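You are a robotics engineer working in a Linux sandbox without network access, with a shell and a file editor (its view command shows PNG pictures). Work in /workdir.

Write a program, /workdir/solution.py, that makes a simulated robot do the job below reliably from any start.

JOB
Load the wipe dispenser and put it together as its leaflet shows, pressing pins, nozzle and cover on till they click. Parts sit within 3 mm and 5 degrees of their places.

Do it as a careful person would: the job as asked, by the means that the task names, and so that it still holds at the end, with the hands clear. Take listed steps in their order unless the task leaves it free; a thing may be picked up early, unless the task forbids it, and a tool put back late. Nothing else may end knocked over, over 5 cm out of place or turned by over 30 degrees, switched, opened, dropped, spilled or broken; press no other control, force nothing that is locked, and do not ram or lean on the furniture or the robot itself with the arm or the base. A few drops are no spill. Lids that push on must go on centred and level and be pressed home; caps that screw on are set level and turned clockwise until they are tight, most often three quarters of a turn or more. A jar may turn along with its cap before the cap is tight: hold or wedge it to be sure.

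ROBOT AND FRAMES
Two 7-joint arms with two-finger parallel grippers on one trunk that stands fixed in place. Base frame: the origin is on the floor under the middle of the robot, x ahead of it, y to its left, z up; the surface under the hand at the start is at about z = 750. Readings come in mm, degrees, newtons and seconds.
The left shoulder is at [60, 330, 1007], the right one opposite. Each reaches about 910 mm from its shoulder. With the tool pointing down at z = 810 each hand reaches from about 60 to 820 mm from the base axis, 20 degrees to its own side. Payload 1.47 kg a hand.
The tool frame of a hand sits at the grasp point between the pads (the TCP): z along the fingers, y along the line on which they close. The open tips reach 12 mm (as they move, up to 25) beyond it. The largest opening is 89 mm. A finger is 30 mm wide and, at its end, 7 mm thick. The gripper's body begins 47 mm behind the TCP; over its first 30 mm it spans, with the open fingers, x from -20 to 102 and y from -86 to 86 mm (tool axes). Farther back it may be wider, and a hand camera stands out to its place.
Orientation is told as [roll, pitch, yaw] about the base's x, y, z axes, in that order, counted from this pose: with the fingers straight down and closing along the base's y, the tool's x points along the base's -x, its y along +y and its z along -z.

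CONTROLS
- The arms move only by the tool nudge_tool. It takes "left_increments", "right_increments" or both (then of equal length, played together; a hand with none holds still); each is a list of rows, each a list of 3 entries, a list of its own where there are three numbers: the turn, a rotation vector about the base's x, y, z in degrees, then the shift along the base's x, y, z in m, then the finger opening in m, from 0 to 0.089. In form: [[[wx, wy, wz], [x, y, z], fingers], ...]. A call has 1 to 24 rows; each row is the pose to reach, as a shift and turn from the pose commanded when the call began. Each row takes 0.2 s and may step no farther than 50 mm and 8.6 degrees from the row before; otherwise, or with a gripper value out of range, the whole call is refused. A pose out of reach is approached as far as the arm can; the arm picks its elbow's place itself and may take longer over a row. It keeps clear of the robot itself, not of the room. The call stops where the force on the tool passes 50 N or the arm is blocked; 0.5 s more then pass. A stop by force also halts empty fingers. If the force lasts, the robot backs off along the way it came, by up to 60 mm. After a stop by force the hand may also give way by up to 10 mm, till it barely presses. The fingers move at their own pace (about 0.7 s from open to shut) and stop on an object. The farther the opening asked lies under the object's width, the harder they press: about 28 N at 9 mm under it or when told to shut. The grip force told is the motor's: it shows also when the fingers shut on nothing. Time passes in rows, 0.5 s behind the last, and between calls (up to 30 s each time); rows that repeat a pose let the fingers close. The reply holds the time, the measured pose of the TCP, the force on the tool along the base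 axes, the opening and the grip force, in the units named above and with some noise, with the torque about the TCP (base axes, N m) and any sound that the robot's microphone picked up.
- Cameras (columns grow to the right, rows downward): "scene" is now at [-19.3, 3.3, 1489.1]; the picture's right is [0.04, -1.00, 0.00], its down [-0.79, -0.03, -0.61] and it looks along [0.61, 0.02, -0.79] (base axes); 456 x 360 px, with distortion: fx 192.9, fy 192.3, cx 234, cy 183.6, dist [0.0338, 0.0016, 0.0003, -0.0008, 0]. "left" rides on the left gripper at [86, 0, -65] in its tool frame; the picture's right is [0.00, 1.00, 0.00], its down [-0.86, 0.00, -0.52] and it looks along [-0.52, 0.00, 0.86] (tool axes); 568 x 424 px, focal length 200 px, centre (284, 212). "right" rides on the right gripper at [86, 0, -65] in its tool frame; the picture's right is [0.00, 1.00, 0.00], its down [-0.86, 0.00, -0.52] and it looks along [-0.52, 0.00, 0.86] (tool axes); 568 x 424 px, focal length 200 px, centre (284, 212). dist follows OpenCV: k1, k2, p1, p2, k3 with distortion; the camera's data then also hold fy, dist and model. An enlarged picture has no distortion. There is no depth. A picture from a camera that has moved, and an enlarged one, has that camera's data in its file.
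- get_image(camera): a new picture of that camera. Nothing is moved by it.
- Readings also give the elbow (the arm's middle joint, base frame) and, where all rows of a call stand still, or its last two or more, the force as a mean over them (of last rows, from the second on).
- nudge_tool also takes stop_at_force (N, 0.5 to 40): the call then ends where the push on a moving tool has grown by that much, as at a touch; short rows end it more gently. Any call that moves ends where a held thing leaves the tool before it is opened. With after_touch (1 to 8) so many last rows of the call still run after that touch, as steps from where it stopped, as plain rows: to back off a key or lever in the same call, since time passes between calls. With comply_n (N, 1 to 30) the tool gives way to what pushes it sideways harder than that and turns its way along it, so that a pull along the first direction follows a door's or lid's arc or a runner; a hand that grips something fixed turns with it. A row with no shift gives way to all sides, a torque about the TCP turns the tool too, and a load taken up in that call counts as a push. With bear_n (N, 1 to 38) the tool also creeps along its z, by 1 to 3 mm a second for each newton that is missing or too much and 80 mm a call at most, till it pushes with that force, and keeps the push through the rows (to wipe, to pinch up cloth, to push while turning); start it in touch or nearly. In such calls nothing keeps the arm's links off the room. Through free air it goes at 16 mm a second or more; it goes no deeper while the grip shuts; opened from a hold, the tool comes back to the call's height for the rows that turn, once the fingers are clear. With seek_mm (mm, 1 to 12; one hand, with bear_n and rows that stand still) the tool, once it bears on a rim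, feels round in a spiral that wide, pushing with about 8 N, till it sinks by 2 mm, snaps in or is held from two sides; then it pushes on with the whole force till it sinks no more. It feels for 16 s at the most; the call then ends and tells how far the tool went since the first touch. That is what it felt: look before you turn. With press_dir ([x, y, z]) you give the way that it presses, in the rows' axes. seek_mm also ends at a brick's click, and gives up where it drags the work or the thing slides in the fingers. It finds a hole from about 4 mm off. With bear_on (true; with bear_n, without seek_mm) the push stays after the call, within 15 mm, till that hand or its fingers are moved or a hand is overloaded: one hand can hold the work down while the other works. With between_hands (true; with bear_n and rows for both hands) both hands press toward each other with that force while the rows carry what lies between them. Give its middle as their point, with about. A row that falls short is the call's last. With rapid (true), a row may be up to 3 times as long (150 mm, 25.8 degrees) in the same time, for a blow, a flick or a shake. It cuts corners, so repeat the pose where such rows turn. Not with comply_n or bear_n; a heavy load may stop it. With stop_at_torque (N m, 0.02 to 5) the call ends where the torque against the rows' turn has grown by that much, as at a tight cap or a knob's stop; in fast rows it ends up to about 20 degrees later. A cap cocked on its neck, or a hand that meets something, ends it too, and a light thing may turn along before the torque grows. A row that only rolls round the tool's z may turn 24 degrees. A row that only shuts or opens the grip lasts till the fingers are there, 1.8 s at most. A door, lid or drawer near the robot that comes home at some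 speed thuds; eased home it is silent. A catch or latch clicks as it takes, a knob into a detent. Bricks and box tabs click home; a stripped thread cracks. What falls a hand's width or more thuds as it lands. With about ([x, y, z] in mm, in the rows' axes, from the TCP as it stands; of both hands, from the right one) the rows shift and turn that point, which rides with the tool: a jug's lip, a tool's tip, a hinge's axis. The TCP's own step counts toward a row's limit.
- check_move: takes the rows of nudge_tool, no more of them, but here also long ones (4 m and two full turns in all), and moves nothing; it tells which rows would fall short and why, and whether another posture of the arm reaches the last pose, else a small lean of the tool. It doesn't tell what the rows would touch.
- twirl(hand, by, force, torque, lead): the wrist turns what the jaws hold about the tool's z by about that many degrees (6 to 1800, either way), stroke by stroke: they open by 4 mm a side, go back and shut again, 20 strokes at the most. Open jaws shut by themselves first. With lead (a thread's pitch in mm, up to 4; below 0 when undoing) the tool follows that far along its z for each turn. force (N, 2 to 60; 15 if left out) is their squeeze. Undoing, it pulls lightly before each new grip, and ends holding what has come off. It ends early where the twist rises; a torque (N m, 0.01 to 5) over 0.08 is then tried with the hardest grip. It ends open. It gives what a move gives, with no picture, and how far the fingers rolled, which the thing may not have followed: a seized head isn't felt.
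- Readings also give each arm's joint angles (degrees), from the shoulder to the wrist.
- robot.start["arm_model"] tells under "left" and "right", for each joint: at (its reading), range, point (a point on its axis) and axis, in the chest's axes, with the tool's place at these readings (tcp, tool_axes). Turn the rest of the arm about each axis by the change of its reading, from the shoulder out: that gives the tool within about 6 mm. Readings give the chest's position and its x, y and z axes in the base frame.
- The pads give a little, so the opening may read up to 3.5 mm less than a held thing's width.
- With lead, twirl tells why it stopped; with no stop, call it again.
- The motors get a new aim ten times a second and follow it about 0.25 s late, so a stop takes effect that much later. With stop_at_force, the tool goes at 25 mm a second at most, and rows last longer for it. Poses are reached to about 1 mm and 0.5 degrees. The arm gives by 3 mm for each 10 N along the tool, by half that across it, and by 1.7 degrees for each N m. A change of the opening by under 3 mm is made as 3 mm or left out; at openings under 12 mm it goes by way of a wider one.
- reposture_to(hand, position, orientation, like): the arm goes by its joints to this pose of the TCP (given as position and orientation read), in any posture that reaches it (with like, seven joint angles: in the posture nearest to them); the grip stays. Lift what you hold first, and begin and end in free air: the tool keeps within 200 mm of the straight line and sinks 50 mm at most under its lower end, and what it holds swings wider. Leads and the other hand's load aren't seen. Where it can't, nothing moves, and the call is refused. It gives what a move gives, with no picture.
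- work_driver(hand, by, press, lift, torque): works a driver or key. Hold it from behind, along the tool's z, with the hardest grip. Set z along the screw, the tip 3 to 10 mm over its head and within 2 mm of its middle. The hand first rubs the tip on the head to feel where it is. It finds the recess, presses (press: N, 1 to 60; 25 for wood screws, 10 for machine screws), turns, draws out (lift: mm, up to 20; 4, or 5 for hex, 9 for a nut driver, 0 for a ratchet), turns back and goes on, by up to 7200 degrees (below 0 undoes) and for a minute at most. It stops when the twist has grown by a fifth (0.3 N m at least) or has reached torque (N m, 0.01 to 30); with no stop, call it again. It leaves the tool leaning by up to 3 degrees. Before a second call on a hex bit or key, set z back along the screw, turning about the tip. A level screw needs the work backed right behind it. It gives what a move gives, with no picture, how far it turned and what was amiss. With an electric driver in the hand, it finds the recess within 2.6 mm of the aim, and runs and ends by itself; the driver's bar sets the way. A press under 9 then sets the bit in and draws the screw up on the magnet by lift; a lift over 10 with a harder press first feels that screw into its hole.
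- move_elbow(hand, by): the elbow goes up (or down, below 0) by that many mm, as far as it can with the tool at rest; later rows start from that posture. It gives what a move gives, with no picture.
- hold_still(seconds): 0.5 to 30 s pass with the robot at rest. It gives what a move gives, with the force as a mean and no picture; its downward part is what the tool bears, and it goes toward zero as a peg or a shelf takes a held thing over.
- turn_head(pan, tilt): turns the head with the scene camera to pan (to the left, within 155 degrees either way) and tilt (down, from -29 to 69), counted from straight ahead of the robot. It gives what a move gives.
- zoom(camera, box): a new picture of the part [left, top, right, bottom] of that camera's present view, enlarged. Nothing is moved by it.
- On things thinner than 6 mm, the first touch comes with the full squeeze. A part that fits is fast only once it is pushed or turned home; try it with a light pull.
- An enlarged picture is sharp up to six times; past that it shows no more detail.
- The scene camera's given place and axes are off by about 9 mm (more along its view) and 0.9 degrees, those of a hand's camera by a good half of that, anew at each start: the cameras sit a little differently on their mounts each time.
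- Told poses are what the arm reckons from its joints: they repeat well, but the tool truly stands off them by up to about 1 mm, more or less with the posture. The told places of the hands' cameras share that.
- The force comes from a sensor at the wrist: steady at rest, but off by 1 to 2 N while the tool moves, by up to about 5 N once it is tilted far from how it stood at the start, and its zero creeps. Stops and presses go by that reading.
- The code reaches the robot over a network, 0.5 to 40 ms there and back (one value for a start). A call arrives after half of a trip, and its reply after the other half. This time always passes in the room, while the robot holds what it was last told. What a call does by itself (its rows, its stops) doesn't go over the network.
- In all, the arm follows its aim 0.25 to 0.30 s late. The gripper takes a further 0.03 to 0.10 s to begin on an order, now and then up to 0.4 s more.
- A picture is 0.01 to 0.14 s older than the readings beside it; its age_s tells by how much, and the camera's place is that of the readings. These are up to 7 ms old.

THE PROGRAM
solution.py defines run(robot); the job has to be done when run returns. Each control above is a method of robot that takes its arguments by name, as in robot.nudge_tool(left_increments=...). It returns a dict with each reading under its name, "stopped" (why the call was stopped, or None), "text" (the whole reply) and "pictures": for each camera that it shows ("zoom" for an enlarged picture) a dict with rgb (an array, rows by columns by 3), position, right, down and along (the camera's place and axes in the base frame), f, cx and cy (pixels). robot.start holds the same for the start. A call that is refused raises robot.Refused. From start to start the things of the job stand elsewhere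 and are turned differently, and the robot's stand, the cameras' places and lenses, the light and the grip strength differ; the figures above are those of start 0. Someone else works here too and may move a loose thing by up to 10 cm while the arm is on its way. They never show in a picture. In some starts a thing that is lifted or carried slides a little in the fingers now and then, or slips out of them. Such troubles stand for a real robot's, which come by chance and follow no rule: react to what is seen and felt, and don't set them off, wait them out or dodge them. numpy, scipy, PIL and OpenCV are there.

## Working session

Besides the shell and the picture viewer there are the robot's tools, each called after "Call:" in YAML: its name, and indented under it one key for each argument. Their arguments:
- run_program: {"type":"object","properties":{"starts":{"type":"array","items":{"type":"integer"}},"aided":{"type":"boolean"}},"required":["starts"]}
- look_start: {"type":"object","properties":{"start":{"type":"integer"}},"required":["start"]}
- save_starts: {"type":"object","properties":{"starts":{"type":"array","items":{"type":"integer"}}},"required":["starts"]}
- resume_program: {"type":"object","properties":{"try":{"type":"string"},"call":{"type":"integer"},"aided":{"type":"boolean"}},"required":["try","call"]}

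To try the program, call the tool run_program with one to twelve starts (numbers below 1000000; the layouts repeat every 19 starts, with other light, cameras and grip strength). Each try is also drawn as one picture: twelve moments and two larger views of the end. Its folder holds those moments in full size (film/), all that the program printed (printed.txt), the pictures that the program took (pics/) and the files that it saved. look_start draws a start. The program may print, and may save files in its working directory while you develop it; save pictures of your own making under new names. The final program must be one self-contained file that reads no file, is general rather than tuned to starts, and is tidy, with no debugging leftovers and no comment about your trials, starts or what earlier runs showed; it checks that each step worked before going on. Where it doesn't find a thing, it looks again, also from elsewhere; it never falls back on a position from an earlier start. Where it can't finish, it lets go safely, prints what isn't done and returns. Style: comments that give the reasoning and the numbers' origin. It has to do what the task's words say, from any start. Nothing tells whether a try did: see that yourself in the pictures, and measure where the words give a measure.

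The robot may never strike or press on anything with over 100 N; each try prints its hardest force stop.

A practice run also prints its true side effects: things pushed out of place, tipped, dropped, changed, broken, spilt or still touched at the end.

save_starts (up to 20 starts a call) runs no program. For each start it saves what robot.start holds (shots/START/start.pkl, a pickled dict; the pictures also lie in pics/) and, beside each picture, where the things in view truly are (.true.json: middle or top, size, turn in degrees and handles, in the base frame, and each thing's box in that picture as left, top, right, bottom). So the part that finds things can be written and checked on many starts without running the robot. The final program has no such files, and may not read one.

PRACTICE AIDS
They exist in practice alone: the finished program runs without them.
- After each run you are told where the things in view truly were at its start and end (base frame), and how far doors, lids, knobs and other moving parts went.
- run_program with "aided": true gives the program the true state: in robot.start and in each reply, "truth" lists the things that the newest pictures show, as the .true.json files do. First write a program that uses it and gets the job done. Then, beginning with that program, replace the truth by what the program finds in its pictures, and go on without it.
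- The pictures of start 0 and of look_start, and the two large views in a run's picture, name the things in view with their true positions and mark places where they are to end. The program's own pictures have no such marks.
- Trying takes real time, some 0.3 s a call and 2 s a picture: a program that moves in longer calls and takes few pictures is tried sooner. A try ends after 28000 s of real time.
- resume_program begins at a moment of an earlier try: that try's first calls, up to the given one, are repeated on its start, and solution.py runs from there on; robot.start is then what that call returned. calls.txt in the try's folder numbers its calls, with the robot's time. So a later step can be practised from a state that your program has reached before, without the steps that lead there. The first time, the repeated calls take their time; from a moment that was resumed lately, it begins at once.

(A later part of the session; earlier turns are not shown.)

```bash
cd /workdir; tail -12 src/i_job.py; cat src/g_plan.py src/e_scene.py
```

```text
    try:
        job.persist(job.eyes.prepare)
        job.persist(job.secure)
        while job.todo:
            job.persist(job.step)
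        print('The dispenser is loaded and put together.')
    except Retry as trouble:
        print(f'Stopped: {trouble}. Not done:', ', '.join(shape.name for shape, _ in job.todo))
    try:
        job.persist(job.withdraw)
    except Retry as trouble:
        print(f'The hands are not parked: {trouble}.')
# ---------------------------------------------------------------- grasps and plans

class Grasp:
    """A pinch across a part; `tool` is the tool's pose in the part's frame.

    end: the middle of the fingertips, along the part's x and over its origin.
    tilt: about the line on which they close.  twin: the hand is turned half round.
    play: how much wider than the part they stand on the way in.
    frame: the frame in which these are told, if not the part's own.
    short: how far over its seat the part has to be let go. None if it can't be set in
    with this grasp, which then only serves to lay it down anew."""

    def __init__(self, width, shut, end, tilt, frame=np.eye(4), twin=False, play=16, cost=0.0, short=None):
        self.tool = (frame @ pose((end[0], 0, end[1]), pitch=tilt) @ DOWN
                     @ pose((0, 0, -tip_reach(width)), yaw=180 * twin))
        self.frame, self.width, self.shut, self.wide = frame, width, shut, width + play
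        self.short, self.final = short, short is not None
        self.cost = cost + (16 - play) / 4


@lru_cache(maxsize=None)
def grasps(shape):
    """The shape's grasps, cheapest first."""
    def upright(width, shut, low, leans, frames=(np.eye(4),), cost=0, short=0):
        """leans: pairs of a tilt, taken both ways, and how far the fingertips then move aside to
        stay in the case's cut-outs or on the part. Their lowest corner lies `low` over the origin."""
        return [Grasp(width, shut, (-aside, low + 15 * abs(np.sin(np.radians(tilt)))), tilt, frame,
                      play=play, cost=cost + abs(tilt) / 8 + abs(aside) / 9, short=short)
                for tilt, aside in sorted({(s * t, s * a) for t, a in leans for s in (1, -1)})
                for frame in frames for play in (16, 8)]

    def edges(places, axis):
        """Frames whose z points out of a slab's edge and whose y lies along its thickness."""
        return [pose(at) @ axis @ pose(yaw=yaw) for at in places for yaw in (0, 180)]

    slight, steep = ((0, 0), (10, 5)), ((0, 0), (15, 10), (25, 10))
    # Sponge, wipes and rubber are squeezed with a few newtons only, by aiming just under their width.
    if shape is PAD or shape is REFILL:
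        (length, width, height), give, low = shape.size, *((6, 2.5) if shape is PAD else (2, 4))
        found = upright(width, width - give, low, slight)
        # One that has fallen may be free only near an end, or stand on an edge.
        found += upright(width, width - give, low, (*steep, (42, 10)),
                         [pose((x, 0, 0)) for x in range(-60, 61, 15)], short=None)
        frames = (edges([(x, width / 2 - 16, height / 2) for x in (-45, 0, 45)], pose(roll=-90))
                  + edges([(length / 2 - 18, 0, height / 2)], pose(pitch=90) @ pose(yaw=90)))
        found += upright(height, height - give, 0, steep, frames, 4, short=None)
    elif shape is PLATE:
        found = upright(24, 0, 4.5, (*slight, (20, 5)))
        found += upright(68, 0, 4.5, steep, [pose(yaw=90)], 2, short=None)  # its collar from end to end
    elif shape is WINDOW:
        found = upright(4, 0, 46, slight)
        # Lying flat, it is taken across its width with a corner of each finger, 10 mm from its top.
        # The other corners then meet the case's rim before the window is home.
        for tilt, cost in ((45, 2), (35, 2.5), (55, 3)):
            across, down = 15 * pose(yaw=tilt)[:2, 0]
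            found += [Grasp(55, 0, (2.8 - across, 49 - down), -tilt, pose(yaw=90), play=play, cost=cost,
                            short=14 + 2 * down) for play in (16, 8)]
        # To lay it down anew, also from above either way, or by a side edge.
        for width, yaw in ((55, 90), (59, 0)):
            frames = [pose((0, -2, 29.5), roll=-90) @ pose(yaw=yaw + a) @ pose((x, 0, 0))
                      for a in (0, 180) for x in (0, -14, 14)]
            found += upright(width, 0, 0.4, slight, frames, short=None)
        found += upright(4, 0, 0, steep, edges([(15, 0, 29.5)], pose(pitch=90)), 3, short=None)
    elif shape is LID:
        found = upright(48, 0, 13.5, steep, [pose(yaw=yaw) for yaw in range(0, 180, 15)])
    elif shape is NOZZLE:
        found = upright(38, 33, 9.5, steep, short=3) + upright(38, 33, 5, [(45, 3)], short=None)
    elif shape is COVER:
        found = upright(18, 0, 15.5, steep, short=3) + upright(48, 0, 3, [(45, 3)], short=None)
    else:
        # A pin lies with its x axis down, 8 mm over the ground. To go in, it is held by the head
        # with fingers that lean by 30 to 45 degrees, and so keep off both the ground and the lid.
        found = [Grasp(16, 0, end, tilt, play=play, cost=cost, short=10) for play in (16, 8)
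                 for end, tilt, cost in (((-4.6, 15), -37, 0), ((-3.2, 15), -45, 0.5), ((-5.7, 15), -30, 1))]
        # Standing on its head, it is taken by the shank, at an angle that lets it be laid down.
        found += [Grasp(7.2, 0, end, tilt, twin=tilt < -135, play=play, cost=1)
                  for play in (16, 8) for end, tilt in (((5, 3), -125), ((-1, 6), -145))]
        # Lying, it can also be taken from above: across the head or from end to end. Between
        # case and rack that takes leaning fingers, and the pin near one of their corners.
        leans = ((0, 0), (0, 10), (0, 13), (15, 4), (15, 12), (30, 7), (30, 13), (42, 8), (42, 13))
        for width, along, yaws, cost in ((16, 20.5, (0, 180), 0), (27, 13.5, (90, -90), 1),
                                         (18, 20.5, (22, -22, 158, -158), 5)):
            frames = [pose((8, 0, along), pitch=-90) @ pose(yaw=yaw) for yaw in yaws]
            found += upright(width, 0, 0.7, leans, frames, cost, short=None)
        shank = [pose((8, 0, along), pitch=-90) @ pose(yaw=yaw) for yaw in (0, 180) for along in (-0.5, -7)]
        found += upright(7.2, 0, 0.7, [(0, 0), (20, 0)], shank, 2, short=None)
    return sorted(found, key=lambda grasp: grasp.cost)


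def alike(shape, T):
    """The poses in which a part looks the same as at T. A round one that leans, or lies,
    gets one with its x axis pointing downhill."""
    if shape is WINDOW and T[2, 2] < 0.9:
        return [T @ end @ pose(yaw=yaw) for end in (pose(), pose((0, 0, 59), roll=180)) for yaw in (0, 180)]
    if not shape.round:
        return [T, T @ pose(yaw=180)]
    spin = heading(-T[2, :2])
    lying = abs(T[2, 2]) < 0.3
    return [T @ pose(yaw=spin + step) for step in range(0, 1 if lying else 360, 15)]


def topples(shape, grasp):
    """A slab that is held by its faces can't be laid flat, only stood aslant and let topple."""
    return shape in SLABS and grasp.width == shape.size.min()


def resting(shape, grasp):
    """How a part is turned when it is laid down."""
    if topples(shape, grasp):
        return pose(roll=25) @ inverse(grasp.frame)
    return {PIN: pose(pitch=90), WINDOW: pose(roll=90)}.get(shape, pose())


HOVER = 100  # from how far back along the tool a part is first looked at


class Planner:
    """Chooses among arms, grasps and the poses in which a part is alike."""

    def __init__(self, scene):
        self.scene = scene
        self.failed = []  # (arm, tool pose) pairs that came to nothing, and aren't tried again

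    def best(self, arm, poses, openings, but, enough, rise, back=0):
        """Of these tool poses the one with the most room and the easiest reach: (score, pose).

        The hand must be able to come from `back` along its own axis, and to `rise` straight up.
        More room than `enough` counts no more. None if no pose is free."""
        found, most = None, -np.inf
        solved = [(arm.chain.solve(T), T) for T in poses if T[2, 2] < -0.4 and not any(
            a is arm and max(map(norm, offset(T, F))) < 6 for a, F in self.failed)]
        for joints, T in sorted(solved, key=lambda pair: -arm.chain.ease(pair[0])):
            bonus = min(arm.chain.ease(joints), 30) / 8
            if bonus < 0 or enough + bonus <= most:
                break
            room = min(self.scene.room(arm, T, joints, opening, but, skim=True) for opening in openings)
            if room < 0.5 or min(room, enough) + bonus <= most:
                continue
            way = [raised(T, rise), T @ pose((0, 0, -back))]
            if min(arm.chain.ease(arm.chain.solve(W, joints)) for W in way) < 0:
                continue
            way += [raised(T, 25)] + [T @ pose((0, 0, -d)) for d in (12, 30, 60) if d < back]
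            room = min(room, enough, *(self.scene.room(arm, W, joints, max(openings), but, skim=True)
                                       for W in way))
            if room >= 0.5 and room + bonus > most:
                found, most = (room + bonus, T), room + bonus
        return found

    def to_take(self, arm, part, grasp, T=None):
        poses = [A @ grasp.tool for A in alike(part.shape, part.pose if T is None else T)]
        return self.best(arm, poses, (grasp.wide, grasp.width), [part], 6, 60, HOVER)

    def adjust(self, arm, part, grasp, planned):
        """The planned tool pose, moved along with a part that was measured anew; None if it isn't free."""
        T = min((A @ grasp.tool for A in alike(part.shape, part.pose)), key=lambda T: norm(offset(planned, T)[1]))
        if norm(offset(planned, T)[1]) < 20 and self.best(arm, [T], (grasp.wide, grasp.width), [part], 6, 60, 30):
            return T
        return None

    def to_put(self, arm, part, tool, width, T):
        """How to let go of a part at T; `tool` is the tool's pose in the part's frame."""
        return self.best(arm, [A @ tool for A in alike(part.shape, T)], (width, width + 8), [part], 3, 72)

    def choose(self, parts, goal, arms=None):
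        """The best (part, arm, grasp, tool pose) to pick with: one that also brings the part to
        goal if there is any, else one to lay it down anew."""
        arms = arms or self.scene.arms
        puts = {}
        for direct in (True, False):
            found, most = None, -np.inf
            for grasp, arm, part in itertools.product(grasps(parts[0].shape), arms, parts):
                # The hand on the part's side of the board has the shorter way.
                cost = grasp.cost + norm((part.middle - arm.chain.shoulder)[1]) / 300
                if (direct and not grasp.final) or 9.75 + 6.75 * direct - cost <= most:
                    continue
                if direct and (arm, grasp) not in puts:
                    puts[arm, grasp] = self.to_put(arm, part, grasp.tool, grasp.width, raised(goal, grasp.short))
                put = puts[arm, grasp] if direct else (0,)
                take = put and 9.75 + put[0] - cost > most and self.to_take(arm, part, grasp)
                if take and take[0] + put[0] - cost > most:
                    found, most = (part, arm, grasp, take[1]), take[0] + put[0] - cost
            if found:
                return found
        return None

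    def to_touch(self, part, point, shift=(0, 0, 0), leans=(0,)):
        """The arm and the tool pose that put the shut fingertips on a point, free to move on by shift."""
        arms = sorted(self.scene.arms, key=lambda a: a is not self.scene.active)
        for lean, arm in itertools.product(leans, arms):
            poses = [pose(point + 10 * np.sin(np.radians(lean)) * UP, yaw=side) @ pose(pitch=lean)
                     @ pose(yaw=yaw) @ DOWN @ pose((0, 0, -tip_reach(0)))
                     for side in range(0, 360, 45 if lean else 360) for yaw in range(0, 360, 30 if lean else 20)]
            while found := self.best(arm, poses, (0,), [part], 6, 60):
                if all(self.best(arm, [moved(found[1], np.multiply(k, shift))], (0,), [part], 1, 60)
                       for k in (1, 0.5)):
                    return arm, found[1]
                poses = [T for T in poses if T is not found[1]]
        return None

    def to_drag(self, part):
        """How to draw a part by its top into the open and toward the robot: (arm, tool pose, shift), or None."""
        scene, shape = self.scene, part.shape
        others = scene.things([part])

        def space(shift):
            return gap(apply(moved(part.pose, shift), shape.skin), others, 50)

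        def worth(shift):
            """It is enough if one end gets free."""
            ends = apply(moved(part.pose, shift), shape.middle + np.outer((-0.4, 0.4), (shape.size[0], 0, 0)))
            return (max(gap(end[None], others, 80) for end in ends) + min(scene.inset(part.middle + shift), 40)
                    - norm(shift) / 8 - shift[0] / 4)

        shifts = [pose(yaw=yaw)[:3, 0] * way for yaw in range(0, 360, 30) for way in (35, 70, 110, 150)]
        shifts = [shift for shift in shifts if scene.inset(part.middle + shift) > 20 and all(
            space(k * shift) > min(space(0 * UP), 3) - 1.5 for k in np.linspace(0.1, 1, 10))]
        for shift in sorted(shifts, key=worth, reverse=True)[:10]:
            # The lid's middle is open.
            for along in ((0, 40, -40) if shape.span > 60 else (0,))[shape is LID:]:
                point = apply(part.pose, shape.middle + (along, 0, 0))
                point[2] += 100 * (1 - shape.crossing(part.pose, point + 100 * UP, point[None], 0.1)[0])
                if touch := self.to_touch(part, point, shift, (0, 15, 30)):
                    return (*touch, shift)
        return None

    def stopover(self, arm, part, grasp, goal):
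        """A tool pose at which to lay the held part on the board, so that it can be taken to goal
        from there; failing that, any free one."""
        scene, shape, tool, width = self.scene, part.shape, inverse(part.local), grasp.width
        rest = resting(shape, grasp)
        if shape is PIN:  # spun so that the fingers stand level on either side
            tool = pose(yaw=-heading(tool[:2, 2])) @ tool
        finals = [g for g in grasps(shape) if g.final and g.wide == g.width + 16][:6]
        finals = [(a, g) for a in scene.arms for g in finals
                  if self.to_put(a, part, g.tool, g.width, raised(goal, g.short))]
        things, margin = scene.things(), shape.span + 15
        places = grid(np.arange(-240, 241, 40), np.linspace(margin - 160, 160 - margin, 7)).reshape(-1, 3)
        places = sorted(apply(scene.board, places), key=lambda at: (  # roomy ones first, then near ones
            -gap(at[None] + 8 * UP, things, margin + 20), norm((at - part.middle)[:2])))
        spare = None
        for at in places[:14]:
            for yaw in range(0, 360, 360 if shape.round and shape is not PIN else 30):
                T = pose(yaw=yaw) @ rest
                T = settle(shape, moved(T, at + 50 * UP - apply(T, shape.middle)), -UP, scene.ground())
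                if gap(apply(T, shape.skin), things, AMPLE) < AMPLE:
                    continue
                # Fingers that reach under the part keep it that much off the ground.
                lowest = min(apply(T @ tool, finger_points(round(w)))[:, 2].min() for w in (width, width + 8))
                put = self.to_put(arm, part, tool, width, raised(T, max(at[2] + 0.3 - lowest, 0)))
                if put and (topples(shape, grasp)
                            or any((self.to_take(a, part, g, T) or (0,))[0] > 7 for a, g in finals)):
                    return put[1]
                spare = put[1] if put and spare is None else spare
        if spare is None:
            raise Retry(f'there is no place to lay the {shape.name} down')
        return spare


# The leaflet's order, with each part's seat in the case's frame. Pad, refills and plate
# stack on the floor; the lid's ribs reach 6 mm, pins 16 mm and the nozzle's plug 8 mm down.
STEPS = [(PAD, pose((0, 0, CASE_FLOOR))), (REFILL, pose((0, 0, CASE_FLOOR + 10))),
         (REFILL, pose((0, 0, CASE_FLOOR + 26))), (PLATE, pose((0, 0, CASE_FLOOR + 42))),
         (WINDOW, pose((0, GROOVE, CASE_FLOOR))), (WINDOW, pose((0, -GROOVE, CASE_FLOOR))),
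         (LID, pose((0, 0, CASE_TOP - 6))), *[(PIN, pose((*hole, LID_TOP - 16))) for hole in HOLES],
         (NOZZLE, pose((0, 0, COLLAR_TOP - 8))), (COVER, pose((0, 0, COLLAR_TOP)))]
STANDING = {PIN: 11.5, NOZZLE: 4.5, COVER: 6}  # the parts that click, and how high they stand till then
# ---------------------------------------------------------------- the scene and free ways

class Part:
    """A part of the kit. Its pose is told in the frame of its holder: the case once it is
    set in, an arm while it is carried, and the base frame (no holder) while it lies loose."""

    def __init__(self, shape, T):
        self.shape, self.local, self.holder = shape, T, None

    @property
    def pose(self):
        if self.holder is None:
            return self.local
        return (self.holder.tool if isinstance(self.holder, Arm) else self.holder.pose) @ self.local

    def put(self, T, holder=None):
        self.holder, self.local = holder, np.eye(4)
        self.local = inverse(self.pose) @ T
        self.local[:3, :3] = Rotation.from_matrix(self.local[:3, :3]).as_matrix()  # no drift in scale

    @property
    def middle(self):
        return apply(self.pose, self.shape.middle)


def gap(points, solids, most):
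    """The least distance from the points to the solids, up to `most`."""
    low, high = points.min(0) - most, points.max(0) + most
    for shape, T in solids:
        middle = apply(T, shape.middle)
        if norm(np.clip(middle, low, high) - middle) < shape.span:
            most = min(most, shape.distance(T, points).min())
    return most


AMPLE = 15.0  # a gap that needs no more care


class Scene:
    """What is known of the room, and the poses and ways that are free in it."""

    def __init__(self, arms):
        self.arms, self.board, self.parts = arms, None, []
        self.case, self.lid = None, None  # the lid once it is on
        self.active = None  # the arm that is out; the other one waits

    def loose(self, shape=None):
        return [p for p in self.parts if p.holder is None and p is not self.case
                and p.shape is (shape or p.shape)]

    def inset(self, at):
        """How far a point lies inside the board's edges."""
        return (BOARD.size[:2] / 2 - np.abs(apply(inverse(self.board), at)[:2])).min()

    def ground(self):
        if self.board is None:
            return [(TABLE, pose((0, 0, TABLE_TOP)))]
        return [(BOARD, self.board), (TABLE, raised(self.board, -BOARD_THICKNESS))]

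    def things(self, but=()):
        """The parts that are not in a hand, and the fixtures on the board."""
        solids = [(p.shape, p.pose) for p in self.parts
                  if p not in but and not isinstance(p.holder, Arm)]
        if self.board is not None:
            solids += [(RACK, self.board @ RACK_ON_BOARD), (STANDS, self.board)]
        return solids

    def assembly(self):
        return [(p.shape, p.pose) for p in self.parts if self.case in (p, p.holder)]

    def screens(self, but=()):
        """What may hide a part. The board counts as lower, to leave the parts on it their foot."""
        return self.things(but) + [(BOARD, raised(self.board, -1.5))]

    def walls(self, arm):
        """What stands around the board, and the other arm, which is parked before this one moves."""
        other = next(a for a in self.arms if a is not arm)
        T = other.rest if other is self.active else other.tool
        solids = [(SHOULDER, pose(other.chain.shoulder)), (fingers(89), T), (PALM, T)]
        if self.board is not None:
            solids += [(LEAFLET, self.board @ LEAFLET_ON_BOARD), (CLUTTER, self.board)]
        return solids

    def room(self, arm, T, joints, opening, but=(), load=None, skim=False):
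        """The free room around a hand at T, less what each of its parts should keep anyway.

        The fingers are modelled closely, and with `skim` they may come as near to the level
        ground as they like; palm and links (60 mm in radius) are known less well."""
        things, ground = self.things(but) + self.walls(arm), self.ground()
        tips = apply(T, finger_points(round(opening)))
        own = [(SHOULDER, pose(arm.chain.shoulder))]
        gaps = [gap(tips, things + own, AMPLE), gap(tips, ground, AMPLE) * (100 if skim else 1),
                gap(apply(T, PALM_POINTS), things + own + ground, AMPLE + 4) - 4,
                gap(arm.chain.links(joints), things + ground, AMPLE + 62) - 62]
        if load is not None:
            gaps.append(gap(apply(T @ load.local, load.shape.skin), things + ground, AMPLE))
        return min(gaps)

    def room_at(self, arm, T):
        """The room for the arm as it is, with its load, at T; below 0 if T is hard to reach."""
        joints = arm.chain.solve(T)
        if arm.chain.ease(joints) < 0:
            return -1.0
        return self.room(arm, T, joints, arm.order, load=arm.held)

    def travel(self, arm, target):
        """Moves the arm to target: straight if that is short and free; else up and in as far
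        as needed, across by the joints, and down. Low ways come first, as a part may slip."""
        chain, goal = arm.chain, arm.chain.solve(target)
        if goal is None:
            raise Retry(f'the {arm.side} arm cannot reach that far')

        def room(T, joints):
            return self.room(arm, T, joints, arm.order, load=arm.held)

        def leg(A, B, joints):
            """The room on a straight line, which need not be ampler than at its ends."""
            spare = AMPLE - min(room(A, joints), room(B, joints))
            return min(room(T, joints) for T in line(A, B, 20)) + spare

        if np.abs(goal - arm.joints).max() < 30 and leg(arm.aim, target, goal) > AMPLE - 1:
            return arm.glide(target)
        best, most = None, 3.0
        for height, pull in ((110, 0), (150, 0), (190, 0), (170, 60), (220, 60), (220, 140),
                             (290, 140), (290, 220)):
            vias = []
            for T in (arm.aim, target):
                inward = (chain.shoulder - T[:3, 3]) * (1, 1, 0)
                inward *= np.clip(norm(inward) - 330, 0, pull) / norm(inward)
                vias.append(moved(T, inward + max(TABLE_TOP + height - T[2, 3], 0) * UP))
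            first, last = chain.solve(vias[0], arm.joints), chain.solve(vias[1], goal)
            if min(chain.ease(first), chain.ease(last)) < -10:
                continue
            steps = np.linspace(first, last, int(np.abs(last - first).max() / 5) + 6)
            least = min(leg(arm.aim, vias[0], first), leg(vias[1], target, last),
                        *(room(chain.place(q)[0], q) for q in steps))
            if least > most:
                best, most = (vias, last), least
            if least > AMPLE - 1:
                break
        if best is None:
            raise Retry(f'no free way for the {arm.side} arm')
        (up, over), last = best
        if norm(offset(arm.aim, up)[0]) > 1:
            arm.glide(up)
        arm.swing(over, last)
        arm.glide(target)


def settle(shape, T, way, under):
    """T slid along the unit vector `way` till the shape rests on the solids under it."""
    T = moved(T, -30 * way)
    for _ in range(12):
        T = moved(T, way * gap(apply(T, shape.skin), under, 30))
    return T


def view_pose(point, distance, yaw, tilt):
    """The tool pose from which the camera sees point 12 degrees off the tool's axis, which is
    midway between the picture's edge and the fingers. At a tilt of 12 it looks straight down."""
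    T = pose(pitch=tilt, yaw=yaw) @ DOWN
    T[:3, 3] = point - apply(T, MOUNT[:3, 3] + distance * pose(pitch=-12)[:3, 2])
    return T
```

```bash
cd /workdir; cat src/h_eyes.py src/d_arm.py
```

```text
# ---------------------------------------------------------------- looking around

def around(shape, T, margin):
    """The corners of a box round the shape, `margin` mm wider on each side."""
    corners = np.array(list(itertools.product((-1, 1), repeat=3)))
    return apply(T, shape.middle + corners * (shape.size / 2 + margin))


class Eyes:
    """Takes the hand cameras where they are needed, and keeps the scene up to date."""

    def __init__(self, scene):
        self.scene = scene
        self.sighting = None  # the first shot of the case, and its pose in that camera's frame
        self.doubts = []  # (shape, point): where a part was lost sight of
        self.hints = []  # (support, shape, point): where one showed, but in no usual pose
        self.rounds = 0  # surveys that left something missing

    def go(self, arm, T):
        """Moves an arm to T. Only one is out at a time."""
        scene = self.scene
        if scene.active not in (None, arm):
            scene.travel(scene.active, scene.active.rest)
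        scene.active = arm
        scene.travel(arm, T)

    def view(self, arm, point, distance, yaws, tilts):
        """Aims the camera at a point, from the first free one of these sides. False if none is."""
        side = np.sign(arm.chain.shoulder[1])
        for tilt, yaw in itertools.product(tilts, yaws):
            T = view_pose(point, distance, side * yaw, tilt)
            if self.scene.room_at(arm, T) > 10:
                self.go(arm, T)
                return True
        return False

    def overlook(self, point, distance, yaw, tilts=(12, -5, 28, -22, 40)):
        """A shot of the surroundings of a point from above, by the nearer free hand, or None."""
        for arm in sorted(self.scene.arms, key=lambda a: (bool(a.held), norm(a.chain.shoulder - point))):
            if self.view(arm, point, distance, yaw + np.array([0, 20, 50, 80, 130]), tilts):
                return arm.look(point + 0.6 * distance * grid((-1, 1), (-1, 1)).reshape(-1, 3))
        return None

    def fit_case(self, shot, T, turns=(0,)):
        """Fits the case in a shot of a camera that may sit up to 18 mm off along its view."""
        sight = shot.camera[:3, 3] - apply(T, CASE.middle)
        best = (T, 0.0)
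        for turn, depth in itertools.product(turns, (0, -6, 6, -12, 12, -18, 18)):
            guess = moved(T, depth * sight / norm(sight), turn * UP)
            best = max(best, fit(CASE, guess, [shot], (30, 30, 30, 1, 1, 8), shift=22, reach=4),
                       key=lambda result: result[1])
            if best[1] > 0.9:
                break
        mark(shot, CASE, *best)  #DEV
        return best

    def find_case(self):
        """Looks for the empty case from high above. The board lies under its first place."""
        scene, arm = self.scene, self.scene.arms[0]
        for x, y, yaw in ((480, 30, 25), (560, 100, 90), (480, -100, 150)):
            below = pose((x, y, TABLE_TOP + BOARD_THICKNESS), yaw=-90)
            if not self.view(arm, below[:3, 3], 470, (yaw, yaw + 20), (12, -5, 28)):
                continue
            for at, yaw in spots(arm.look(), CASE, below, level(1000, 600)):
                T = pose((*at[:2], below[2, 3]), yaw=yaw)
                shot = arm.look(around(CASE, T, 35))
                T, share = self.fit_case(shot, T, (0, -10, 10))
                if share > 0.7:
                    # The case looks the same from both ends; its y is taken to point forward.
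                    T = T if T[0, 1] > 0 else T @ pose(yaw=180)
                    scene.case = Part(CASE, levelled(T, below[2, 3]))
                    scene.parts = [scene.case]
                    if self.sighting is None:
                        self.sighting = (shot, inverse(shot.camera) @ T)
                        scene.board = scene.case.pose @ inverse(CASE_ON_BOARD)
                    return
        raise Retry('the case is not to be seen')

    def calibrate(self, arm):
        """The cameras sit some millimetres off their told places, more than the fits allow.
        Six slanting views of the case from all round show by how much."""
        views, case = [], self.scene.case
        for yaw, tilts in ((25, (-25, -12, 35)), (70, (-22, 35, -10)), (110, (25, 12, -10)),
                           (150, (-22, 40, 28)), (195, (40, 28, -10)), (235, (-22, 35, 12))):
            if self.view(arm, case.middle, 240, (yaw,), tilts):
                shot = arm.look(around(CASE, case.pose, 22))
                T, share = self.fit_case(shot, case.pose)
                if share > 0.7:
                    views.append((shot, T))
        if len(views) >= 4:
            T, scatter = calibrate(arm, views)
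            log('calibrated', arm.side, len(views), T, scatter, inverse(MOUNT) @ arm.mount)  #DEV
            if scatter < 0.5:
                return T
        arm.mount = MOUNT
        raise Retry(f'the {arm.side} camera does not see the case clearly')

    def prepare(self):
        scene = self.scene
        for arm in scene.arms:
            scene.travel(arm, arm.rest)
        self.find_case()
        left, right = (self.calibrate(arm) for arm in scene.arms)
        if norm(offset(left, right)[0]) > 5:
            raise Retry('the case was moved')
        scene.case.put(moved(left, *np.divide(offset(left, right), 2)))
        shot, seen = self.sighting
        first = levelled(shot.camera @ seen, scene.case.pose[2, 3])
        stayed = norm(offset(first, scene.case.pose)[0]) < 6
        log('first sighting', first, stayed)  #DEV
        scene.board = (scene.case.pose if stayed else first) @ inverse(CASE_ON_BOARD)

    def top_shot(self, arm):
        top = self.scene.lid or self.scene.case
        return arm.look(around(top.shape, top.pose, 8), [(arm.held.shape, arm.held.pose)] if arm.held else [])

    def track(self, shots, shift=5):
        """Measures anew where the case stands: by its rim or, once that is on, by the lid."""
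        scene = self.scene
        top = scene.lid or scene.case
        seat = inverse(scene.case.pose) @ top.pose
        T, share = fit(top.shape, levelled(scene.case.pose, scene.board[2, 3]) @ seat, shots,
                       (5, 5, 1.5, 0.2, 0.2, 3), scene.things([top, scene.case]), shift=shift)
        for shot in shots: mark(shot, top.shape, T, share)  #DEV
        log('track', T @ inverse(seat), share, len(shots))  #DEV
        if share > 0.6:
            scene.case.put(T @ inverse(seat))
        return share > 0.6

    def retrieve_case(self):
        """Finds the case after it has been moved."""
        scene = self.scene
        top, last = scene.lid or scene.case, scene.case.pose
        frame = raised(scene.board, top.pose[2, 3] - last[2, 3])
        for yaw in (25, 110, 200):
            shot = self.overlook(top.middle, 330, yaw)
            for at, turn in spots(shot, top.shape, frame, level(900, 400)) if shot else ():
                turn += 180 * (angle(pose(yaw=turn)[:3, 0], last[:3, 0]) > 90)
                for doubt in (0, -7, 7):
                    scene.case.put(pose((*at[:2], last[2, 3]), yaw=turn + doubt))
                    if self.track([shot], 20) and self.track([self.top_shot(shot.arm)]):
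                        return
            scene.case.put(last)
        raise Retry('the case is not to be seen')

    def doubt(self, part, radius=0.0):
        """Forgets a part and the loose ones round it; the next survey begins there."""
        self.doubts.append((part.shape, part.middle))
        gone = [part] + [p for p in self.scene.loose() if norm(p.middle - part.middle) < radius]
        self.scene.parts = [p for p in self.scene.parts if p not in gone]

    def survey(self, wanted, step):
        """Looks on till the loose parts are all known: `wanted` lists their shapes.
        step: the shape and seat of the part that is next to go in."""
        scene = self.scene
        doubts, self.doubts, self.hints = self.doubts, [], []
        for shape, point in doubts:
            self.scan(wanted, (*apply(inverse(scene.board), point)[:2], 280, 25), step)
            self.hunt(wanted, shape, point)
        places = [(200, -20, 370, 25), (-200, -20, 370, 25), (0, -110, 300, 90), (0, 130, 300, 200),
                  *[(x, y, 270, 120) for x in (310, 130, -130, -310) for y in (-110, 90)]]
        if scene.active is scene.arms[0]:
            places[:2] = places[1::-1]
        for place in places:
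            self.scan(wanted, place)
        for _, shape, point in sorted(self.hints, key=lambda hint: -hint[0])[:3]:
            self.hunt(wanted, shape, point)
        if self.missing(wanted) and step[0] in self.missing(wanted) and self.rounds:
            self.hunt(wanted, step[0], scene.case.middle)
        self.rounds += bool(self.missing(wanted))

    def missing(self, wanted):
        """The plate comes first: in part or as a whole it can pass for a window or a refill."""
        shapes = [s for s in dict.fromkeys(wanted) if len(self.scene.loose(s)) < wanted.count(s)]
        return sorted(shapes, key=lambda s: (s is not PLATE, -s.span))

    def register(self, shape, T):
        scene = self.scene
        if gap(apply(T, [shape.middle]), [(p.shape, p.pose) for p in scene.parts], 5) > 1.5:
            scene.parts.append(Part(shape, T))
            log('found', shape.name, T)  #DEV

    def scan(self, wanted, place, step=(None, None)):
        """Seeks the missing parts in their usual poses, from over a place (x, y, distance, yaw)."""
        if not self.missing(wanted):
            return
        x, y, distance, yaw = place
        # Other sides give other glare and show what stood hidden.
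        shot = self.overlook(apply(self.scene.board, (x, y, 0)), distance, (yaw + 70 * self.rounds) % 210)
        for shape in self.missing(wanted) if shot else ():
            found = self.in_seats(shot, shape, step[1] if shape is step[0] else None)
            if shape is not WINDOW or PLATE not in self.missing(wanted):
                found = itertools.chain(found, self.on_ground(shot, shape))
            for T in found:
                self.register(shape, T)
                if shape not in self.missing(wanted):
                    break

    def in_case(self, arm, shape, T, but=()):
        """The pose and support of a part that is to stand in the case at about T."""
        model, others, lean = (WINDOW_TOP, (), 0.5) if shape is WINDOW else (shape, self.scene.things(but), 3)
        shot = arm.look(around(model, T, 12))
        T, share = fit(model, T, [shot], (2, 2, 2, lean, lean, 3), others, shift=4)
        mark(shot, model, T, share)  #DEV
        log('in case', inverse(self.scene.case.pose) @ T, share)  #DEV
        return T, share

    def in_seats(self, shot, shape, seat):
        """The poses of windows in their holder, and of a part that has fallen into its seat."""
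        scene = self.scene
        for slot in WINDOWS_ON_BOARD * (shape is WINDOW):
            T = scene.board @ slot
            if shot.inside(shot.project(around(shape, T, 0))[0]).all():
                close = shot.arm.look(around(shape, T, 12))
                T, share = fit(shape, T, [close], SLOTTED, scene.things(), shift=5, axes=T[:3, :3])
                mark(close, shape, T, share)  #DEV
                log('slot', T, share)  #DEV
                if share > 0.7:
                    yield T
        if seat is not None:
            T = scene.case.pose @ raised(seat, STANDING.get(shape, 0))
            if shot.inside(shot.project(around(shape, T, 0))[0]).all():
                T, share = self.in_case(shot.arm, shape, T)
                if share > 0.7:
                    yield T

    def on_ground(self, shot, shape):
        """The poses of parts that lie on the board, on the table or over the edge between them."""
        scene = self.scene
        known = [(p.shape, p.pose) for p in scene.parts] + [(LEAFLET, scene.board @ LEAFLET_ON_BOARD)]
        for at, yaw in spots(shot, shape, scene.board, GROUND, known):
            T, share = locate(scene, shape, shot, at, yaw, scene.screens())
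            mark(shot, shape, T, share)  #DEV
            if 0.4 < share < 0.9:  # an enlarged picture settles the doubt
                close = shot.arm.look(around(shape, T, 15))
                T, share = locate(scene, shape, close, at, heading(T[:3, 0]), scene.screens())
                mark(close, shape, T, share)  #DEV
            log('spot', shape.name, T, share)  #DEV
            if share > (0.7 if self.rounds else 0.8):
                yield T
            else:
                self.hints.append((share, shape, at))

    def hunt(self, wanted, shape, point):
        """Seeks a missing part in any pose near a point: from above, and slanting from two sides."""
        if shape not in self.missing(wanted):
            return
        point = np.array([*point[:2], self.scene.board[2, 3] + 35])
        shots = [self.overlook(point, 250, (yaw + 70 * self.rounds) % 210, tilts)
                 for yaw, tilts in ((25, (-14, 38, -5)), (115, (-14, 38, 28)), (115, (12, 28, -5)))]
        shots = [shot for shot in shots if shot]
        T, share = discover(self.scene, shape, shots, point) if len(shots) > 1 else (None, 0.0)
        log('hunt', shape.name, point, T, share, len(shots))  #DEV
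        hunted(self.scene, shape, shots, point, T, share)  #DEV
        if share > 0.7:
            self.register(shape, T)
# ---------------------------------------------------------------- arms

class Chain:
    """An arm's joints, for planning. Plans keep the third joint at 0, and so the elbow up."""

    EASY = np.array([20.0, 10, 0, 100, 0, 70, 0])
    # Inside these the arm keeps off the head, is not stretched, and has its wrist bent.
    # Near the last joint's end (175) the robot would swing its elbow far out instead.
    LOW = np.array([-100, -100, -100, 35, -100, 15, -158])
    HIGH = np.array([80, 100, 100, 177, 100, 160, 158])

    def __init__(self, start, side):
        model = start['arm_model'][side]
        chest, self.tool = np.eye(4), np.eye(4)
        chest[:3] = np.transpose([*start['chest axes'], start['chest position']])
        self.tool[:3] = np.transpose([*model['tool_axes'], model['tcp']])
        self.tool = chest @ self.tool
        self.at, self.points = np.array(model['at']), apply(chest, model['point'])
        self.axes = np.array(model['axis']) @ chest[:3, :3].T
        self.axes /= np.linalg.norm(self.axes, axis=1, keepdims=True)
        self.skew = np.array([np.cross(np.eye(3), axis) for axis in self.axes])
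        self.shoulder = self.points[0]

    def place(self, joints):
        """The tool's pose, and a point on each joint's axis with its direction."""
        a = np.radians(joints - self.at)[:, None, None]
        steps = np.tile(np.eye(4), (7, 1, 1))
        steps[:, :3, :3] += np.sin(a) * self.skew + (1 - np.cos(a)) * self.skew @ self.skew
        steps[:, :3, 3] = self.points - np.einsum('ijk,ik->ij', steps[:, :3, :3], self.points)
        frames = np.array(list(itertools.accumulate(steps, np.matmul)))
        turned = [np.einsum('ijk,ik->ij', frames[:, :3, :3], v) for v in (self.points, self.axes)]
        return frames[-1] @ self.tool, turned[0] + frames[:, :3, 3], turned[1]

    def solve(self, T, near=None):
        """The joints that give the tool pose T, by damped Newton steps; None if there are none."""
        joints = self.EASY.copy() if near is None else np.array(near, float)
        free = [0, 1, 3, 4, 5, 6]
        if near is None:  # face the target, and roll the tool about right
            tool, _, axes = self.place(joints)
            joints[0] += axes[0, 2] * (heading(T[:3, 3] - self.shoulder)
                                       - heading(tool[:3, 3] - self.shoulder))
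            tool, _, axes = self.place(joints)
            joints[6] = offset(tool, T)[1] @ axes[6]
        for _ in range(25):
            tool, points, axes = self.place(joints)
            shift, turn = offset(tool, T)
            if norm(shift) < 0.2 and norm(turn) < 0.1:
                return (joints + 180) % 360 - 180 if near is None else joints
            J = np.vstack([np.cross(axes, tool[:3, 3] - points).T / 300, axes.T])[:, free]
            error = np.r_[np.degrees(shift / 300), turn]
            step = np.linalg.solve(J.T @ J + 1e-4 * np.eye(6), J.T @ error)
            joints[free] += step * min(1, 25 / np.abs(step).max())
            if joints[3] < 15:  # the elbow is straight, and still the arm is too short
                break
        return None

    def ease(self, joints):
        """Degrees that the joints stay inside their comfortable range; below 0 outside it."""
        return -99.0 if joints is None else np.minimum(joints - self.LOW, self.HIGH - joints).min()

    def links(self, joints):
        """Points along the forearm and the wrist."""
        points = self.place(joints)[1]
        return np.vstack([np.linspace(points[3], points[4], 7), np.linspace(points[4], points[6], 3)])


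def line(A, B, step=40.0):
    """Poses from A (left out) to B, within a row's limits of 50 mm and 8.6 degrees."""
    shift, turn = offset(A, B)
    n = int(np.ceil(max(norm(shift) / step, norm(turn) / 8, 0.01)))
    return [moved(A, shift * k / n, turn * k / n) for k in range(1, n + 1)]


class Arm:
    """Moves, readings and pictures of one arm. `aim` follows the pose that is commanded."""

    def __init__(self, robot, side):
        self.robot, self.side = robot, side
        self.chain = Chain(robot.start, side)
        self.focal = robot.start['pictures'][side]['f']
        self.mount = MOUNT
        self.held, self.grasp = None, None  # the part between the fingers, and how it was taken
        self.taken = None  # the part's pose in the tool frame when the fingers had shut
        self.clicks = 0
        outward = np.sign(self.chain.shoulder[1])
        self.rest = pose((350, outward * 350, 1040), yaw=outward * 60) @ DOWN  # out of the other's way
        self.note(robot.start)
        self.aim, self.order = self.tool, min(self.opening, 89)

    def note(self, reply):
        def reading(name):
            return reply.get(f'{self.side}_{name}')

        self.tool = pose(reading('position'), *reading('orientation')) @ DOWN
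        self.force = np.array(reading('mean force') or reading('wrist_force'))
        self.opening, self.squeeze = reading('grip_width'), reading('gripper_force')
        self.joints = np.array(reading('joint angles'))
        self.stopped = reply['stopped']
        self.text = reply['text']  #DEV
        self.clicks += bool(re.search('heard:.*(snap|click)', reply['text']))

    def watch(self):
        """Fingers that have lost their part close to the opening that was asked."""
        if self.held and (self.opening < self.order + 1 or 'left the tool' in (self.stopped or '')):
            raise Slipped(f'the {self.held.shape.name} slipped out of the fingers')

    def play(self, poses, **options):
        """Moves through the poses. Returns False if the robot stopped on the way."""
        for first in range(0, len(poses), 22):  # 22 rows of 8 degrees stay under half a turn
            batch = poses[first:first + 22]
            rows = [[turn.tolist(), (shift / 1000).tolist(), self.order / 1000]
                    for shift, turn in (offset(self.aim, T) for T in batch)]
            self.note(self.robot.nudge_tool(**{f'{self.side}_increments': rows}, **options))
            self.aim = self.tool if self.stopped else batch[-1]
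            trace(self, len(rows), options)  #DEV
            self.watch()
            if self.stopped:
                return False
        return True

    def follow(self, poses):
        """Moves through free air and comes to rest at the last pose."""
        if not self.play(poses + [poses[-1]] * 2):
            raise Retry(f'the {self.side} arm was stopped: {self.stopped}')
        # After a stop the commanded pose is known only to half a millimetre. Each move ends
        # with a scatter of that size, so a third of what is missing is put down to the aim.
        shift, turn = offset(self.aim, self.tool)
        if norm(shift) > 4 or norm(turn) > 2.5:
            self.aim = self.tool
            log(self.text)  #DEV
            raise Retry(f'the {self.side} arm fell short by {norm(shift):.0f} mm')
        self.aim = moved(self.aim, shift / 3, turn / 3)

    def glide(self, target, step=40.0):
        self.follow(line(self.aim, target, step))

    def align(self, target, within):
        """Glides to target, and comes in anew while the tool ends more than `within` mm aside.

        The joints ignore very small steps, hence the detour."""
        self.glide(target)
        for _ in range(4):
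            if norm(offset(self.tool, target)[0][:2]) <= within:
                break
            self.follow([moved(target, (1.5, 1.5, 1.5), (0.8, 0.8, 0.8))] * 2 + [target])

    def feel(self, shift, step, force=3.0):
        """Moves by shift in rows of `step` mm till something pushes back. True at a touch.

        The robot stops 0.25 s late and the arm is as stiff as 3 N/mm, so rows of 2 mm
        (10 mm/s) add some 7 N to the force."""
        return not self.play(line(self.aim, moved(self.aim, shift), step), stop_at_force=force)

    def grip(self, opening):
        self.order = float(np.clip(opening, 0, 89))
        self.play([self.aim] * 4)

    def swing(self, target, joints):
        """Goes to target by the joints. Unlike long runs of rows, over which the elbow wanders
        outward, this ends in the very posture that the planning assumes."""
        told = Rotation.from_matrix((target @ DOWN)[:3, :3]).as_euler('xyz', degrees=True)
        try:
            self.note(self.robot.reposture_to(hand=self.side, position=target[:3, 3].tolist(),
                                              orientation=told.tolist(), like=joints.tolist()))
        except self.robot.Refused:  # the same way is then gone in rows
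            way = [self.chain.place(q)[0] for q in np.linspace(self.joints, joints, 16)[1:-1]]
            log('swing refused', target @ DOWN, joints)  #DEV
            return self.follow([T for ends in zip([self.aim, *way], [*way, target]) for T in line(*ends)])
        self.aim = self.tool if self.stopped else target
        trace(self, 0, 'reposture')  #DEV
        self.watch()
        if self.stopped:
            raise Retry(f'the {self.side} arm was stopped: {self.stopped}')

    def look(self, points=None, screens=()):
        """A picture, enlarged to just hold the points; six times is as sharp as it gets."""
        corner, size = np.zeros(2), PICTURE.astype(float)
        if points is not None:
            local = apply(inverse(self.tool @ self.mount), points)
            uv = PICTURE / 2 + self.focal * local[:, :2] / np.maximum(local[:, 2:], 1)
            low, high = np.clip([uv.min(0), uv.max(0)], 0, PICTURE)
            size = PICTURE * np.clip(max((high - low) / PICTURE), 1 / 6, 1)
            corner = np.clip((low + high - size) / 2, 0, PICTURE - size)
        reply = self.robot.zoom(camera=self.side, box=[*corner.tolist(), *(corner + size).tolist()])
        shot = Shot(reply['pictures']['zoom'], self, [(fingers(round(self.opening)), self.tool), *screens])
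        keep(shot, reply)  #DEV
        return shot
```

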